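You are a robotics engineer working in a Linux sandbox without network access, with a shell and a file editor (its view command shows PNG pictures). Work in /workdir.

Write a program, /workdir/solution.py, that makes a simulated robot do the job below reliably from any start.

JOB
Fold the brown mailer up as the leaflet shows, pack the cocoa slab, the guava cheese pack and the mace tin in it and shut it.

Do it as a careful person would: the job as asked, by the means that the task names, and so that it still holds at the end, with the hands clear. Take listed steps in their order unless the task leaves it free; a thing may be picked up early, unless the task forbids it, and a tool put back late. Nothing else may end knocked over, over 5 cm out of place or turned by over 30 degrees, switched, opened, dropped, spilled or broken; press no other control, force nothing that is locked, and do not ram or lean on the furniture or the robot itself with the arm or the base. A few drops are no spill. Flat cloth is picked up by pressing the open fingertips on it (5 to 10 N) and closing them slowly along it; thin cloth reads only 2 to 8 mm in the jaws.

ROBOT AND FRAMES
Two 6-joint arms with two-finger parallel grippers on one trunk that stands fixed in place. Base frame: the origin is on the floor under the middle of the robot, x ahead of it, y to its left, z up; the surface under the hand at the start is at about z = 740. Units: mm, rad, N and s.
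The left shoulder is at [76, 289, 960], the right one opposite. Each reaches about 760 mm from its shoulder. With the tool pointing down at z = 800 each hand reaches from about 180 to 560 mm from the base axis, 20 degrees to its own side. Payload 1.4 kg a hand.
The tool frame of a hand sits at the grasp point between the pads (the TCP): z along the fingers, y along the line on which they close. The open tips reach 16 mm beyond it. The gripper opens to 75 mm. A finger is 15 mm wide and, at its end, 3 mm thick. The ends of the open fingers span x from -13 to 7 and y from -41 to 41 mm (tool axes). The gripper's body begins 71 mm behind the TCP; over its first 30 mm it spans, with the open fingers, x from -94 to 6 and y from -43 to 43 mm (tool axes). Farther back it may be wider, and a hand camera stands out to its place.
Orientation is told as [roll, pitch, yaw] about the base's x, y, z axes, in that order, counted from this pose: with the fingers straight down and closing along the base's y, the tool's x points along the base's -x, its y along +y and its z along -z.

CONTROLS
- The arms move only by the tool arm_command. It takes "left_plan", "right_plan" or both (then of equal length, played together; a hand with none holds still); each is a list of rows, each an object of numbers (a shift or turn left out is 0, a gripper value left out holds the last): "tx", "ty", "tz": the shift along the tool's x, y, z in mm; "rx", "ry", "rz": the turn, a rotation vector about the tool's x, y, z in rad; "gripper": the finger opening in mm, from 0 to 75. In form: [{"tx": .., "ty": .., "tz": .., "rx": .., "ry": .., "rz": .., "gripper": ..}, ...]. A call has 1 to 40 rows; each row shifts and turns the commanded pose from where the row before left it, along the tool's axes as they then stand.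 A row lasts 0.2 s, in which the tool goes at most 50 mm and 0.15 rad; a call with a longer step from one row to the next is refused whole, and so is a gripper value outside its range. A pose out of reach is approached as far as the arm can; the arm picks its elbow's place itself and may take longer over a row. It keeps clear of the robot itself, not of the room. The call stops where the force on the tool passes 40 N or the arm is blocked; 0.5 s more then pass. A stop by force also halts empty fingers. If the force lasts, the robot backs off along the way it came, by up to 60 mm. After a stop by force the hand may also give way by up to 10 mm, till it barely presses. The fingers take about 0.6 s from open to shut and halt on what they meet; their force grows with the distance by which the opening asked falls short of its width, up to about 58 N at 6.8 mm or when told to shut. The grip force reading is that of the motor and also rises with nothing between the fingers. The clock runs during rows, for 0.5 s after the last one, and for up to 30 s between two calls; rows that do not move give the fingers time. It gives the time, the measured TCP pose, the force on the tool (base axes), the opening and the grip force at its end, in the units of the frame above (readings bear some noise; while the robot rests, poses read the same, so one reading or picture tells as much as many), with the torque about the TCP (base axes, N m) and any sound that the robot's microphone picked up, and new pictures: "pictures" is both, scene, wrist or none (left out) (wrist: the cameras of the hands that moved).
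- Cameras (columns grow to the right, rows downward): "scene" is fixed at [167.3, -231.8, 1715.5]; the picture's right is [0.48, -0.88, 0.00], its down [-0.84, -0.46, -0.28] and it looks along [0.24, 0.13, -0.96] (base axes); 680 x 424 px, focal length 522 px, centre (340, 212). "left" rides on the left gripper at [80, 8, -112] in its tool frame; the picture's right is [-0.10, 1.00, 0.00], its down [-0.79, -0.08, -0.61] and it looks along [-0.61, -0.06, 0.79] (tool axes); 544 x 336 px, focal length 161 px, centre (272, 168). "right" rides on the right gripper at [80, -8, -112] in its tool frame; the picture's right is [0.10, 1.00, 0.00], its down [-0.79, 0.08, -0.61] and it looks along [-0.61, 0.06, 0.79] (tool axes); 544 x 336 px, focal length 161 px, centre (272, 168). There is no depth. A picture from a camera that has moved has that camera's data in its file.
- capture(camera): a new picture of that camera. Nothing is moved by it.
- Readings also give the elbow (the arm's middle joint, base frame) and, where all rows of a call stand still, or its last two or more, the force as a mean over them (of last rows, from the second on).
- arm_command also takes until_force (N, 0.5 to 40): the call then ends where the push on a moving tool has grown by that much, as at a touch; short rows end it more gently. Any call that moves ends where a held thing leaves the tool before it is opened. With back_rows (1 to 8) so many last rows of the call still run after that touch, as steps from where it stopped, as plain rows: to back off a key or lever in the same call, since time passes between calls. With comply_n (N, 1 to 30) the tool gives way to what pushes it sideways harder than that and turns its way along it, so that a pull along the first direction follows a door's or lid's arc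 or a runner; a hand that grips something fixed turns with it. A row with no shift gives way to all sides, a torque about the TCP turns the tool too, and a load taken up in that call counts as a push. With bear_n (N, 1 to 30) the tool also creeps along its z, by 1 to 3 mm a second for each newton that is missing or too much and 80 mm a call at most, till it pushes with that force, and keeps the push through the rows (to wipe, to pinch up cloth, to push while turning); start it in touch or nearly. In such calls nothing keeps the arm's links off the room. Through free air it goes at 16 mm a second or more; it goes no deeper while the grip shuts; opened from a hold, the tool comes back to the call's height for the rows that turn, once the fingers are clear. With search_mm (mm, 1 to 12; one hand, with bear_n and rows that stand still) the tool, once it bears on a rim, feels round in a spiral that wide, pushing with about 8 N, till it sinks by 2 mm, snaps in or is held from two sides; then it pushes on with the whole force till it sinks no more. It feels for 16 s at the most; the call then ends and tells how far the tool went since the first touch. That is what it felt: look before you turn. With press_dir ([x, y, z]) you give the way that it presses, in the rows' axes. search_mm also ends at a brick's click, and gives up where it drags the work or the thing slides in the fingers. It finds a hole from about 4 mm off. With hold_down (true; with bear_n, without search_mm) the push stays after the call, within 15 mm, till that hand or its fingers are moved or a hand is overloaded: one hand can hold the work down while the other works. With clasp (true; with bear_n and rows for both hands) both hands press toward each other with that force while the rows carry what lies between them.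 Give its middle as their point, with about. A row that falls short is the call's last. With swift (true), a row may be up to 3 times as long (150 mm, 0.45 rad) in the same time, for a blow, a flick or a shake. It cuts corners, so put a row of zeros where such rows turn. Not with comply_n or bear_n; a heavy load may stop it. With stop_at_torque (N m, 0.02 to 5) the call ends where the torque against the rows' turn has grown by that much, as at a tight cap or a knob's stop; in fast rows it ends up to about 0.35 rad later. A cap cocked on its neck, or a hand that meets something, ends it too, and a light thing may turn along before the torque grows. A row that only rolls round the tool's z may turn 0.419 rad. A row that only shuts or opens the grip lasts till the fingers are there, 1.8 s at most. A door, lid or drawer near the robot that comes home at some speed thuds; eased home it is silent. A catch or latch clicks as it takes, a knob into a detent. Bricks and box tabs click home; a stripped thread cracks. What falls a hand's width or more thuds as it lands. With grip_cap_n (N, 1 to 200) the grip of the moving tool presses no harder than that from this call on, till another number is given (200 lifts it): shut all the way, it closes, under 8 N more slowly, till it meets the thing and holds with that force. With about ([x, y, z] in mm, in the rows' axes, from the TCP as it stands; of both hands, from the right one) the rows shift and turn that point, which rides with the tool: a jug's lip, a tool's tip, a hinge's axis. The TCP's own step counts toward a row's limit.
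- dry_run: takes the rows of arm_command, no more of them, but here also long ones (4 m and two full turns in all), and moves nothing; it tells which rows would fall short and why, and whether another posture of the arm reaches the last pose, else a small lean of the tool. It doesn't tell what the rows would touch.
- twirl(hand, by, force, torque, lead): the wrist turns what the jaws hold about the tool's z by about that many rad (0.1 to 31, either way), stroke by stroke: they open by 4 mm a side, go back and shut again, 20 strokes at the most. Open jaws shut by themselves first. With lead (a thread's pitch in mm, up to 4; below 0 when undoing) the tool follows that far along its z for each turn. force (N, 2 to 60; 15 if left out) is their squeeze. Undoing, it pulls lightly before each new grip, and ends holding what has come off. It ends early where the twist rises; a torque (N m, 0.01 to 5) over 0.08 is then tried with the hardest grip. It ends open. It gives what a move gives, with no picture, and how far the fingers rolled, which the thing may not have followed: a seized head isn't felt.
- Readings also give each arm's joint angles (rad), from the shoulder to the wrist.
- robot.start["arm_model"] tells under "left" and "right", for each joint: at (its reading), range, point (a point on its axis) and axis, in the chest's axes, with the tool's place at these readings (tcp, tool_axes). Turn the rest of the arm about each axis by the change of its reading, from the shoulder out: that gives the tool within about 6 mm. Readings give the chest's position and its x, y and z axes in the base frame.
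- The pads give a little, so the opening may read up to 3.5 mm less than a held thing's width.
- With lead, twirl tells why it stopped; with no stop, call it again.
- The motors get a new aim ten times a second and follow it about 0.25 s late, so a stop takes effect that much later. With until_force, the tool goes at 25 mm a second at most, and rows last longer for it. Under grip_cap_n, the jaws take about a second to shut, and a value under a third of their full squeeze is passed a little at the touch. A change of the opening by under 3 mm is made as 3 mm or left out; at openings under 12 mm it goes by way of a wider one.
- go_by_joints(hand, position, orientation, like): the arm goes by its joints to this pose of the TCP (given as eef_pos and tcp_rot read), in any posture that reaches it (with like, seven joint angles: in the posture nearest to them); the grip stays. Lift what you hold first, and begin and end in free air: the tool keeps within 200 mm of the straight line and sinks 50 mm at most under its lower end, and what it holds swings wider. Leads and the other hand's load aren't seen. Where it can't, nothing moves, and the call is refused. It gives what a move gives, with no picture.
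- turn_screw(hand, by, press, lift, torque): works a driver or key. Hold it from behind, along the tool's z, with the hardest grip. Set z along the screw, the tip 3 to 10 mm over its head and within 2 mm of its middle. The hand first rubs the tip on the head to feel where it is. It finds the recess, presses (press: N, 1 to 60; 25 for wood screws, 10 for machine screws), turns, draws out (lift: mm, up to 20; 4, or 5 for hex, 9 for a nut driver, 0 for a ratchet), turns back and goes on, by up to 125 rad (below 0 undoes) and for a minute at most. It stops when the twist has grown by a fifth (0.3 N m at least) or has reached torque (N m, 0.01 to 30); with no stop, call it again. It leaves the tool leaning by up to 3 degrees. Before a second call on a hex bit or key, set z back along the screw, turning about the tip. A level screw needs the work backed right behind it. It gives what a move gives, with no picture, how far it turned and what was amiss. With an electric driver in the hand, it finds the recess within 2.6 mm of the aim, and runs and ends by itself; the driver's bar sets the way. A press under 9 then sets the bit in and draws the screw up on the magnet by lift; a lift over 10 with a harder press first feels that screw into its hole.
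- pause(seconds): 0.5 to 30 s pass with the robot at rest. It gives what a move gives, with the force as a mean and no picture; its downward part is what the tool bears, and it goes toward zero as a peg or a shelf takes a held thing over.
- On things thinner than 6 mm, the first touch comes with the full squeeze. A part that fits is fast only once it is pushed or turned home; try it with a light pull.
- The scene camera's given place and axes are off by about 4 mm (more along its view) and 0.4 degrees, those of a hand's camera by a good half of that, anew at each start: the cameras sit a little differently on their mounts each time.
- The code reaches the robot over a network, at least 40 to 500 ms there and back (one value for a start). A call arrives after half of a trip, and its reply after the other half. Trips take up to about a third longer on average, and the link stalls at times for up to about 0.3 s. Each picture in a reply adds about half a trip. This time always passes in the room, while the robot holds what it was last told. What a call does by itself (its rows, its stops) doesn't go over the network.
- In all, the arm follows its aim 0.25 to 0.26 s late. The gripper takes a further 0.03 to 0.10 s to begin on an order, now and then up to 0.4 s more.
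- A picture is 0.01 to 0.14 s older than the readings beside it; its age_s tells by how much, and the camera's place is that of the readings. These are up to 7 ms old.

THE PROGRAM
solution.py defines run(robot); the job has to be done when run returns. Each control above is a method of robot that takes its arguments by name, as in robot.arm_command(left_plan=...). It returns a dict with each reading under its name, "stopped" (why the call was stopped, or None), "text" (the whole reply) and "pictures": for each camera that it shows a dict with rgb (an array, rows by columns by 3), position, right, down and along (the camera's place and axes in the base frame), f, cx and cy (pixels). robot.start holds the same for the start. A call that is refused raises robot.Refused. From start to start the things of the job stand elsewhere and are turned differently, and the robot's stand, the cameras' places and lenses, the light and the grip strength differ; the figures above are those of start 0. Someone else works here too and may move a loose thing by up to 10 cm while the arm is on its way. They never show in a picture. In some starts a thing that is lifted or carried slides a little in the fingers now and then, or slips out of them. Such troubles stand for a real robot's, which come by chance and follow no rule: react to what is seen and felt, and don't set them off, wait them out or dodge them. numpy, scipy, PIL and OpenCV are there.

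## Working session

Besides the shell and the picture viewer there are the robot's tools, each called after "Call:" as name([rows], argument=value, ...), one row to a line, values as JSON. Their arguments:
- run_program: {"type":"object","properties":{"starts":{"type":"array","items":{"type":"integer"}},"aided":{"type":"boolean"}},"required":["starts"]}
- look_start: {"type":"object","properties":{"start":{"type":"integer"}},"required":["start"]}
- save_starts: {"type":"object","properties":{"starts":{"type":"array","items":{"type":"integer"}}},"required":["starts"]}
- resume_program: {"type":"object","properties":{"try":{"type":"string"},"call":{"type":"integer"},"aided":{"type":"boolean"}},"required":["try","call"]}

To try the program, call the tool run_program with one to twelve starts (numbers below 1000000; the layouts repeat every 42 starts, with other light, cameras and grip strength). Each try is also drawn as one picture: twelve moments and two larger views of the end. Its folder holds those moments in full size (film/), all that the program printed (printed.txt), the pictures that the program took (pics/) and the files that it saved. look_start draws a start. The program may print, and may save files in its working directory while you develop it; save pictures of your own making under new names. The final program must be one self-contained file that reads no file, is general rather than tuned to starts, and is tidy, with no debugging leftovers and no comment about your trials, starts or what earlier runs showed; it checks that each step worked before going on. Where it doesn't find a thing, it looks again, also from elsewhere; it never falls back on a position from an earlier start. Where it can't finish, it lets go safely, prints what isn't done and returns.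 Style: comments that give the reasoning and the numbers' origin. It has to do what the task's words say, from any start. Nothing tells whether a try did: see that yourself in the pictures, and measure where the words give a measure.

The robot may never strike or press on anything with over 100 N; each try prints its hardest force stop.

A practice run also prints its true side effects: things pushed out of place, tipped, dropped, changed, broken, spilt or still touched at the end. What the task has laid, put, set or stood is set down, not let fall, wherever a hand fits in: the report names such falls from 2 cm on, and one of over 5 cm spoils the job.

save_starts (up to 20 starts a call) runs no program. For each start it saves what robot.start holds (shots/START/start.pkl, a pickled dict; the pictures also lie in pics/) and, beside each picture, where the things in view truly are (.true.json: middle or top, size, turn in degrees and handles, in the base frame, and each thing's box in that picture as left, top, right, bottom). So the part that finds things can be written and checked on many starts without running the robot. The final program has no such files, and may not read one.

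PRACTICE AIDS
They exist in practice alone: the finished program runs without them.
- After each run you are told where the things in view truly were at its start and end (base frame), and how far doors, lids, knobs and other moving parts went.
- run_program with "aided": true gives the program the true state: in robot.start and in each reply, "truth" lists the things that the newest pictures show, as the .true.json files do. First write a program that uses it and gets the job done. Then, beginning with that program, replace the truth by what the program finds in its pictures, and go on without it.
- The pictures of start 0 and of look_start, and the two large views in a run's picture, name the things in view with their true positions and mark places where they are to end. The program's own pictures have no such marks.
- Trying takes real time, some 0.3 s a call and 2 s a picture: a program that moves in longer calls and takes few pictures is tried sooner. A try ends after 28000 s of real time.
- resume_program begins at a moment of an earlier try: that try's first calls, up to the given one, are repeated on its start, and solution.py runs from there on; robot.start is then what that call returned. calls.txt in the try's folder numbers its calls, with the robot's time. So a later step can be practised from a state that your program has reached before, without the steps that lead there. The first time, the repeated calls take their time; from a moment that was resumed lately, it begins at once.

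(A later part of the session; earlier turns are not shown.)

```bash
cd /workdir && head -16 runs/036_start34/printed.txt | cut -c1-160; tail -9 runs/036_start34/log.txt | cut -c1-200; tail -14 runs/036_start34/calls.txt | tr '\n' ';'
```

```text
    align [0.5 0.7 3.8] [0.  0.1 0.2] 171
rock [68.2, 59.7, 59.5, 58.6] topR=1 innerR=51 | [365, 11, 742] -87 
  rest topR=-0 innerR=24 | [365, 13, 742] -88 
    align [2.7 1.8 4.4] [-0.   0.3 -0.4] 145
rock [65.4, 59.5, 59.5, 58.6] topR=-0 innerR=24 topL=1 innerL=51 | [365, 13, 742] -88 
  rest topR=-0 innerR=24 innerL=25 | [365, 10, 742] -87 
    align [-0.  -0.7  1.3] [-0.7 -0.1 -0.3] 99
rock [60.5, 60.5, 60.3, 60.3] front=35 topR=-0 innerR=24 innerL=25 | [365, 10, 741] -87 
  rest front=13 topR=-0 innerL=25 | [365, 10, 741] -87 
    align [ 0.7 -0.5  1.5] [-0.5 -0.  -0.2] 93
rock [61.4, 61.0, 60.5, 59.2] front=49 topR=-0 innerR=24 innerL=25 | [365, 10, 741] -87 
  rest front=24 topR=-0 innerR=24 innerL=25 | [365, 10, 741] -87 
    align [ 0.  -0.2  1.9] [-0.5  0.1 -0. ] 87
rock [59.5, 55.0, 54.6, 54.1] front=63 topR=-0 innerR=24 innerL=25 | [365, 10, 741] -87 
  rest front=33 topR=-0 innerR=24 innerL=25 | [365, 10, 741] -87 
    align [-0.   0.5  1.9] [-0.5  0.3 -0.1] 86
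#62 t=108.9  r: p=[295.6, -10.7, 759.5] e=[-9.2, -7.1, -27.7] F=[-3.6, -2.3, 12.8] g=37.0  
#63 t=110.5  r: p=[312.4, -11.9, 756.9] e=[6.1, 0.6, -33.3] F=[-2.0, -0.1, 8.7] g=14.7  
#64 t=113.2  r: p=[287.4, -10.6, 789.6] e=[-0.3, -0.4, 1.9] F=[4.9, 3.6, -0.8] g=75.0  
#65 t=116.2  r: p=[254.1, -7.4, 792.3] e=[10.5, 3.1, -0.4] F=[-4.0, -0.6, 4.4] g=0.0  
#66 t=118.3  r: p=[288.1, -15.0, 806.1] e=[22.3, 11.4, 5.2] F=[-4.0, -3.6, 4.4] g=0.0  
#67 t=119.9  r: p=[319.1, -25.1, 789.5] e=[27.1, 19.8, 9.6] F=[-4.7, -3.3, 3.9] g=0.0  
#68 t=121.3  r: p=[351.9, -13.8, 784.3] e=[2.5, 0.2, -2.3] F=[-2.0, -1.0, 0.9] g=0.0  
#71 t=139.9  r: p=[287.9, -4.2, 806.9] e=[0.1, 0.3, 1.5] F=[1.4, 0.3, 0.4] g=0.0  
#72 t=141.3  r: p=[275.2, -5.5, 879.1] e=[0.3, 0.8, 2.6] F=[0.4, -0.6, -1.9] g=0.0  
65 103.4 s capture;66 105.7 s arm_command;67 107.1 s arm_command;68 108.9 s arm_command;69 110.5 s arm_command;70 113.2 s arm_command;71 116.2 s arm_command;72 118.3 s arm_command;73 119.9 s arm_command;74 121.3 s arm_command;75 136.9 s pause;76 137.0 s capture;77 139.9 s arm_command;78 141.3 s arm_command;
```

```bash
cd /workdir && ls && wc -l *.py
```

```text
__pycache__
arm.py
ex.py
fold.py
geo.py
lib.py
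opt.py
pics
runs
shots
solution.py
start0
tmp
vis.py
# NOTES (survive compaction)
Leaflet: 1 blank; 2 front+back wall up; 3 ears in; 4 outer walls up; 5 inner walls rolled over (tabs in slots); 6 wings+tuck flap folded; 7 shut (flap inside front wall).
Mailer frame (u,v), truth yaw = angle of u; v toward lid. base u+-83.3, v+-51.5, t~3, table z=740. Same size in all 42 layouts; any yaw; centre x 238..496, y -290..107.
 front wall hinge v=-51.5 (65 high, u+-79.8, thumb notch); back wall v=51.5..116.5; ears hinge u=+-79.8; outer wall hinge +-83.3, top 148.3, inner 155..~218; lid 116.5..216; wings hinge +-72; tuck flap hinge 216.
 items 16 thick: cocoa 85x45 (dark red), guava 70x42 (pink) on left; mace 62x44 (yellow) on right.
Scene cam blocked by plant: fully in layout 12; partly 6,8,16,25. Glare in 11,39,21,33,41. shots/N has start pics for N=0..41. tmp/mont.py OUT COLS SCALE files = montage
   54 arm.py
  110 ex.py
   42 fold.py
   46 geo.py
   90 lib.py
   34 opt.py
    4 solution.py
  121 vis.py
  501 total
```

```bash
cd /workdir && cat lib.py ex.py fold.py solution.py
```

```text
import numpy as np, pickle, os
from scipy.spatial.transform import Rotation as Rot
R0=np.diag([-1.,1,-1]); D=np.pi/180
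def rv(v): return Rot.from_rotvec(np.asarray(v,float)).as_matrix()
def lg(R): return Rot.from_matrix(R).as_rotvec()
def Rz(a): return rv([0,0,a])
def Rx(a): return rv([a,0,0])
def Ry(a): return rv([0,a,0])
def rpy(r): return Rot.from_euler('xyz',r).as_matrix()@R0
def torpy(R): return Rot.from_matrix(R@R0).as_euler('xyz')
def A(*a): return np.array(a,float)
class Kin:
    def __init__(s,m,chest=(0,0,960)):
        k=[0,1,3,4,5,6]
        s.at=np.array(m['at'])[k]; s.rng=np.array(m['range'])[k]; s.pt=np.array(m['point'])[k]+chest
        s.ax=np.array(m['axis'])[k]; s.ax/=np.linalg.norm(s.ax,axis=1)[:,None]
        s.p=np.array(m['tcp'])+chest; U,_,V=np.linalg.svd(np.array(m['tool_axes']).T); s.R=U@V
        s.K=[np.array([[0,-a[2],a[1]],[a[2],0,-a[0]],[-a[1],a[0],0]]) for a in s.ax]
    def fk(s,q,full=False):
        R=np.eye(3); t=np.zeros(3); P=[];X=[]
        for i in range(6):
            P.append(R@s.pt[i]+t); X.append(R@s.ax[i])
            a=q[i]-s.at[i]; Q=np.eye(3)+np.sin(a)*s.K[i]+(1-np.cos(a))*s.K[i]@s.K[i]
            t=t+R@(s.pt[i]-Q@s.pt[i]); R=R@Q
        p=R@s.p+t
        return (p,R@s.R,np.array(P),np.array(X)) if full else (p,R@s.R)
    def jac(s,q):
        p,R,P,X=s.fk(q,True); return np.vstack([np.cross(X,p-P).T,X.T])
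    def ik(s,p,R,q=None,n=40):
        q=np.array(s.at if q is None else q)
        for _ in range(n):
            p0,Rr,P,X=s.fk(q,True); e=np.r_[p-p0,200*lg(R@Rr.T)]
            if np.linalg.norm(e)<.05: break
            J=np.vstack([np.cross(X,p0-P).T,200*X.T])
            dq=np.linalg.solve(J.T@J+20*np.eye(6),J.T@e); dq*=min(1,.4/np.abs(dq).max())
            q=np.clip(q+dq,s.rng[:,0],s.rng[:,1])
        return q,np.linalg.norm(e)
class Bot:
    def __init__(s,robot,cmd=None):
        s.rb=robot; s.r=robot.start; s.log=[]; s.n=0; s.pics={}
        s.cmd=cmd or {h:s.pose(h) for h in('left','right')}
        s.f=open('log.txt','w'); s.keep(s.r,'start')
    def say(s,*a): print(*a,file=s.f); s.f.flush()
    def pose(s,h): return np.array(s.r[h+'_eef_pos']),rpy(s.r[h+'_tcp_rot'])
    def keep(s,r,tag):
        if 'left_eef_pos' in r: s.r=r
        s.pics.update(r.get('pictures') or {})
        if 'truth' in r: s.truth={t['name'].replace('brown mailer ',''):t for t in r['truth']}; s.ever={**getattr(s,'ever',{}),**s.truth}
        d=dict(r); d['tag']=tag; d['cmd']={h:(v[0].copy(),v[1].copy()) for h,v in s.cmd.items()}; d['state']=s.r if 'left_eef_pos' not in r else None
        if d['state']: d['state']={k:v for k,v in d['state'].items() if k!='pictures'}
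        with open('log.pkl','ab') as f: pickle.dump(d,f)
        s.n+=1
    def move(s,left=None,right=None,v=120,w=.6,tag='',**kw):
        """left/right: lists of (p,R[,grip]) waypoints of equal length"""
        W={h:x for h,x in(('left',left),('right',right)) if x is not None}
        W={h:(x if isinstance(x,list) else [x]) for h,x in W.items()}
        cur=dict(s.cmd); rows={h:[] for h in W}; poses={h:[] for h in W}
        for k in range(len(next(iter(W.values())))):
            n=1
            for h in W:
                p,R=W[h][k][:2]
                n=max(n,int(np.ceil(np.linalg.norm(p-cur[h][0])/(v*.2)-1e-6)),int(np.ceil(np.linalg.norm(lg(cur[h][1].T@R))/(w*.2)-1e-6)))
            for h in W:
                p,R=W[h][k][:2]; p0,Ra=cur[h]; r=lg(Ra.T@R)/n; d=(p-p0)/n
                for i in range(n):
                    t=Ra.T@d; row=dict(zip(('tx','ty','tz','rx','ry','rz'),map(float,np.r_[t,r])))
                    if len(W[h][k])>2 and W[h][k][2] is not None and i==0: row['gripper']=float(W[h][k][2])
                    Ra=Ra@rv(r); rows[h].append(row); poses[h].append((p0+d*(i+1),Ra))
                cur[h]=(np.array(p,float),R)
        N=len(next(iter(rows.values()))); pics=kw.pop('pictures',None)
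        for i in range(0,N,40):
            k=dict(kw)
            if pics and i+40>=N: k['pictures']=pics
            r=s.rb.arm_command(**{h+'_plan':rows[h][i:i+40] for h in W},**k)
            for h in W: s.cmd[h]=poses[h][min(i+40,N)-1]
            s.keep(r,tag)
            s.say(f"#{s.n-1} t={r['time_s']} {tag}",*[f"{h[0]}: p={r[h+'_eef_pos']} e={np.round(s.cmd[h][0]-r[h+'_eef_pos'],1).tolist()} F={r[h+'_force']} g={r[h+'_finger_gap']}" for h in W],r['stopped'] or '',{k:v for k,v in r.items() if 'sound' in k or 'short' in k} or '')
            for h in W:
                if r['stopped'] or any(k.startswith(h+' hand') for k in r): s.cmd[h]=s.pose(h); print('RESYNC',tag,h,r['stopped'],[(k,v) for k,v in r.items() if k.startswith(h+' hand')])
            if r['stopped']: break
        return r
    def cap(s,c,tag=''):
        r=s.rb.capture(camera=c); s.keep(r,tag); return r['pictures'][c]
    def angles(s): return ' '.join(f"{''.join(w[0] for w in n.split()) if ' ' in n else n}={t['now']:.0f}" for n,t in sorted(s.truth.items()) if 'now' in t)
def load(d):
    L=[]
    with open(d+'/log.pkl','rb') as f:
        while True:
            try: L.append(pickle.load(f))
            except EOFError: return L
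from arm import *
np.set_printoptions(precision=1,suppress=True,linewidth=200)
def unit(v): v=np.asarray(v,float); return v/np.linalg.norm(v)
def ori(z,x):
    z=unit(z); x=unit(np.asarray(x,float)-z*(z@np.asarray(x,float))); return np.c_[x,np.cross(z,x),z]
HAND=np.array([(x,y,z) for x in(-94,6) for y in(-43,43) for z in(-101,-71)]+[(0,-43,16),(0,43,16),(97,-15,-112),(97,15,-112)],float)
class W:
    """tool point `off` at p (mailer frame), tool axes R, pushing with F"""
    def __init__(s,p,R,off=(0,0,16),F=(0,0,0),g=None): s.p,s.R,s.off,s.F,s.g=A(*p),R,A(*off),A(*F),g
    def but(s,**k):
        d=dict(p=s.p,R=s.R,off=s.off,F=s.F,g=s.g); dp=k.pop('d',None); d.update(k)
        if dp is not None: d['p']=A(*d['p'])+dp
        return W(**d)
class Ex:
    def __init__(s,robot,cal=None):
        st=robot.start; s.rb=robot
        cmd=None; ever={}; st0=st
        if st.get('time_s',0)>0:
            import glob
            st0=load('/workdir/runs/020_start34')[0]
            for d in sorted(glob.glob('/workdir/runs/*_start34'))[::-1]:
                if not os.path.exists(d+'/log.pkl'): continue
                ever={}
                for r in load(d):
                    ever.update({t['name'].replace('brown mailer ',''):t for t in r.get('truth',[])})
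                    if r['tag']!='start' and abs(r.get('time_s',-1)-st['time_s'])<.3 and all(np.abs(A(*r.get(h+'_eef_pos',(0,0,0)))-st[h+'_eef_pos']).max()<1 for h in('left','right')):
                        cmd=r['cmd']; break
                if cmd: break
            assert cmd
        s.b=Bot(robot,cmd); s.b.ever={**ever,**getattr(s.b,'ever',{})}; s.arm={h:Arm(h,st0) for h in('left','right')}
        X=pickle.load(open(f'/workdir/tmp/calib{cal}.pkl','rb'))
        for h in X: s.arm[h].x=X[h]; s.arm[h].trim=A(0,0,-3)
        s.at={}
        for h,a in s.arm.items(): rd=a.read(st); a.q=rd[2]; s.at[h]=(*a.true(rd),np.zeros(3),A(0,0,16))
        s.relocate()
    def save(s): pickle.dump(dict(cmd=s.b.cmd,arm=s.arm,at=s.at,B=s.B,c=s.c,ever=s.b.ever),open(f'state{s.b.n}.pkl','wb'))
    def relocate(s):
        x,y,a=true_pose(s.b.ever); s.B=Rz(a); s.c=A(x,y,TABLE)
    def go(s,left=None,right=None,v=100,w=.7,**kw):
        Ws={h:(x if isinstance(x,list) else [x]) for h,x in(('left',left),('right',right)) if x is not None}
        out={h:[] for h in Ws}
        for k in range(max(map(len,Ws.values()))):
            seg={}; n=1
            for h in Ws:
                t=Ws[h][min(k,len(Ws[h])-1)]; p0,Ra,F0,_=s.at[h]; p0=p0+Ra@t.off
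                p1,Rb,F1=s.c+s.B@t.p,s.B@t.R,s.B@t.F; r=lg(Ra.T@Rb); seg[h]=(p0,p1,Ra,r,F0,F1,t)
                n=max(n,np.ceil(np.linalg.norm(p1-p0)/(v*.2)),np.ceil(np.linalg.norm(r)/(w*.19)),np.ceil(np.linalg.norm(F1-F0)/3))
                s.at[h]=(p1-Rb@t.off,Rb,F1,t.off)
            for h,(p0,p1,Ra,r,F0,F1,t) in seg.items():
                a=s.arm[h]
                for f in np.arange(1,n+1)/n:
                    R=Ra@rv(r*f); c,q,e,m=a.solve(p0+(p1-p0)*f-R@t.off,R,F0+(F1-F0)*f,t.off); a.q=q
                    if e>2 or m<-.02: raise RuntimeError(f'UNREACH {h} {t.p} {e:.1f} {q.round(2)} {m:.2f}')
                    HP=HAND@c[1].T+c[0]
                    if ((HP[:,0]<178)&(HP[:,2]<880)).any(): print('BODY',h,t.p,HP[:,0].min().round())
                    out[h].append((*c,t.g))
        r=s.b.move(**out,v=245,w=.74,**kw)
        for h in Ws:
            if r['stopped'] or any(k.startswith(h+' hand') for k in r): a=s.arm[h]; rd=a.read(r); a.q=rd[2]; s.at[h]=(*a.true(rd),np.zeros(3),s.at[h][3])
        return r
    def tip(s,h,off=None):
        a=s.arm[h]; p,R=a.true(a.read(s.b.r)); return s.B.T@(p+R@(s.at[h][3] if off is None else A(*off))-s.c)
    def force(s,h):
        a=s.arm[h]; rd=a.read(s.b.r); qc,_=a.K.ik(*s.b.cmd[h],rd[2]); q,_=a.K.ik(rd[0],rd[1],rd[2]); J=a.K.jac(q); J=J[:3]+np.cross(J[3:].T,rd[1]@s.at[h][3]).T
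        w=1/A(.4,.6,.5,.12,.12,.1); return s.B.T@np.linalg.lstsq(J.T/1000*w[:,None],(qc-q)*KP*w,rcond=None)[0]
    def st(s,tag,*hs):
        an=true_angles(s.b.truth); m=s.b.ever['brown mailer']
        print(tag,' '.join(f'{k}={v:.0f}' for k,v in an.items() if abs(v)>=.5),'|',[int(v) for v in m['centre']],int(m['yaw']),m['tilt'] or '',*[f"{h[0]}{s.tip(h)}F{s.force(h)}" for h in hs],*[v for k,v in s.b.r.items() if 'sound' in k or 'heard' in k])

UP=A(0,0,1)
def pad(out,t,cam,g):
    """tool axes and pad point of the outer finger; the tip points inward by t degrees"""
    R=ori(-A(*out)*np.sin(t*D)-UP*np.cos(t*D),cam); return R,(0,g/2*np.sign(R[:,1]@A(*out)),16)
def arc(out,a): return A(*out)*np.cos(a*D)+UP*np.sin(a*D), -A(*out)*np.sin(a*D)+UP*np.cos(a*D)

def drag(e,x,y,yaw,F=2.5):
    L=W((-110,0,3),ori((.3,0,-1),(-1,-.5,0)),g=0); R=W((110,0,3),ori((-.3,0,-1),(1,-.5,0)),g=0)
    e.go(L.but(d=(0,0,50)),R.but(d=(0,0,50)),v=200)
    e.go([L.but(d=(0,0,6)),L.but(F=(0,0,-F))],[R.but(d=(0,0,6)),R.but(F=(0,0,-F))],v=60)
    e.B=Rz(yaw*D); e.c=A(x,y,TABLE)
    dl=np.zeros(3); dr=np.zeros(3)
    for k in range(3):
        e.go(L.but(F=(0,0,-F),d=dl),R.but(F=(0,0,-F),d=dr),v=50,w=.3)
        dl+=(L.p-e.tip('left'))*A(1,1,0); dr+=(R.p-e.tip('right'))*A(1,1,0)
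    e.go([L,L.but(d=(0,0,70))],[R,R.but(d=(0,0,70))],pictures='both'); e.st('dragged'); e.relocate()

class Rocker:
    def __init__(s,e,h,out,cam): s.e,s.h,s.out,s.cam=e,h,A(*out),cam
    def w(s,t,gap,F=0,g=None,dz=0):
        R,o=pad(s.out,t,s.cam,gap); return W(s.P+UP*dz,R,A(*o)*A(1,-1,1),(0,0,-F),g)
    def go(s,x,**k): return s.e.go(**{s.h:x},**k)
    def show(s,t): b=s.e.b; s.e.st(t,s.h); print('   ',b.r[s.h+'_force'],b.r[s.h+'_finger_gap'],b.r[s.h+'_gripper_force'])
    def land(s,P,F=18,t=3,high=30,g=75):
        s.P=A(*P); s.go([s.w(t,g,0,g,high)],v=200,grip_cap_n=200); s.go([s.w(t,g,0,g,10)]); align(s.e,s.h); s.go([s.w(t,g,0,g,6),s.w(t,g,1),s.w(t,g,1),s.w(t,g,F)],v=60)

def hold(e,h,w,F,high=60):
    e.go(**{h:w.but(d=(0,0,high))},v=200); e.go(**{h:[w.but(d=(0,0,6)),w.but(F=(0,0,-1)),w.but(F=(0,0,-1)),w.but(F=(0,0,-F))]},v=60)

def see(e,h,tag=''):
    """true tool pose in the mailer frame from the flat outline"""
    pic=e.b.cap(h); a=e.arm[h]; c,info=fit_cam(pic['rgb'],a.cam(a.read(e.b.r)),e.B,e.c,rads=(8,6,4,3,2),ang=true_angles(e.b.ever)); p,R=a.tool_of(c)
    p,R=e.B.T@(p-e.c),e.B.T@R; g=e.b.r[h+'_finger_gap']; an=true_angles(e.b.truth)
    pm,Rm=a.true(a.read(e.b.r))
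    print(tag,p+R@A(0,g/2,16),p+R@A(0,-g/2,16),'g',g,e.b.r[h+'_gripper_force'],'err',p-e.B.T@(pm-e.c),lg(R@(e.B.T@Rm).T)/D,len(info['r']),{k:v for k,v in an.items() if abs(v)>.4})
    return p,R

def align(e,h):
    """shift the hand's model so that it agrees with what its camera sees of the blank"""
    pic=e.b.cap(h); a=e.arm[h]; rd=a.read(e.b.r); c,info=fit_cam(pic['rgb'],a.cam(rd),e.B,e.c,rads=(8,6,4,3,2),ang=true_angles(e.b.ever)); p,R=a.tool_of(c); pm,Rm=a.true(rd)
    d=(p+R@A(0,0,16))-(pm+Rm@A(0,0,16)); a.trim=a.trim+d*A(1,1,0); print('    align',d,lg(R@Rm.T)/D,len(info['r']))
from ex import *
HN={1:'right',-1:'left'}
def ang(e,n): return true_angles(e.b.ever).get(n,0)
def gap(e,h): return e.b.r[h+'_finger_gap']
def park(e,*ss,**k):
    e.go(**{HN[s]:W((200*s,-10,140),ori((-.3*s,0,-1),(s,-.5,0)),g=None) for s in ss},v=200,**k)
def rock(e,h,P,out,cam,tilt,g0=75,F=15,cap=12,gmin=54,high=25,t0=2.5):
    k=Rocker(e,h,out,cam); k.land(P,high=high,F=F,g=g0,t=t0)
    k.go([k.w(t0,g0-2,F,0)]*4,grip_cap_n=cap); o=[gap(e,h)]; t=t0
    for t1 in(-10,-22,tilt):
        if gap(e,h)<gmin: break
        t=t1; k.go([k.w(t,gap(e,h),F)],w=.5); o.append(gap(e,h))
    e.st(f'rock {o}')
    if gap(e,h)>=gmin: e.b.keep(e.rb.pause(seconds=2),'')
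    g=gap(e,h); k.go([k.w(t*.5,g,F),k.w(t*.45,g,3,75),k.w(t*.45,g,0,75),k.w(t*.4,g,0,dz=10),k.w(t*.2,75,0,dz=high+15)],w=.6,pictures='wrist'); e.relocate()
    e.st('  rest')
def inner(e):
    for s in(1,-1):
        park(e,-s)
        for i in range(4):
            rock(e,HN[s],(150*s,-25,2.8),(s,0,0),(0,-1,0),-48)
            if ang(e,'inner'+'RL'[s<0])>10: break
HOLD=W((-138,0,2.8),ori((.7,0,-1),(0,-1,0)),g=0)
def front(e):
    park(e,1); e.go(left=[HOLD.but(d=(0,0,60))]*4,grip_cap_n=200,v=200); hold(e,'left',HOLD,22)
    for i in range(6):
        th=ang(e,'front'); d=np.clip(69-66*np.cos(th*D),3,32)
        rock(e,'right',(35,-51.5+d,2.8),(0,-1,0),(1,0,0),-32,gmin=54 if th<9 else 25,F=15,high=25 if th<9 else 15)
        if ang(e,'front')>45: break
def front_push(e):
    out=A(0,-1,0); H=A(25,-51.5,0); R=ori((-.3,.3,-1),(1,0,0))
    def at(a,F=0,s=-4):
        d,t=arc(out,a); return W(H+d*50+t*s,R,F=t*F,g=0)
    a0=ang(e,'front')-8
    e.go(right=[W((35,-60,110),R,g=75)]+[at(a0).but(p=(25,at(a0).p[1]-4,100))]*4+[at(a0)],v=150,grip_cap_n=200)
    def sweep(a0,a1,F=0): e.go(right=[at(a,F) for a in np.linspace(a0,a1,int(abs(a1-a0)/10)+2)],v=70)
    sweep(a0,100); sweep(100,135,3); e.st('135','right','left'); sweep(135,148,8); e.st('148','right','left')
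    e.b.keep(e.rb.pause(seconds=15),''); e.st('held'); e.b.cap('right'); sweep(145,75); e.go(right=W((25,-80,120),R),pictures='wrist'); e.st('front done'); e.relocate()
def back_rock(e):
    for i in range(4):
        rock(e,'right',(94,54,2.8),(0,1,0),(1,0,0),-35,g0=64,F=14,cap=10,high=70 if i==0 else 25)
        if ang(e,'back')>5: break
import sys; sys.path.insert(0,'/workdir')
from fold import *
def run(robot):
    e=Ex(robot,34); inner(e); front(e); front_push(e); back_rock(e); e.b.cap('scene')
```

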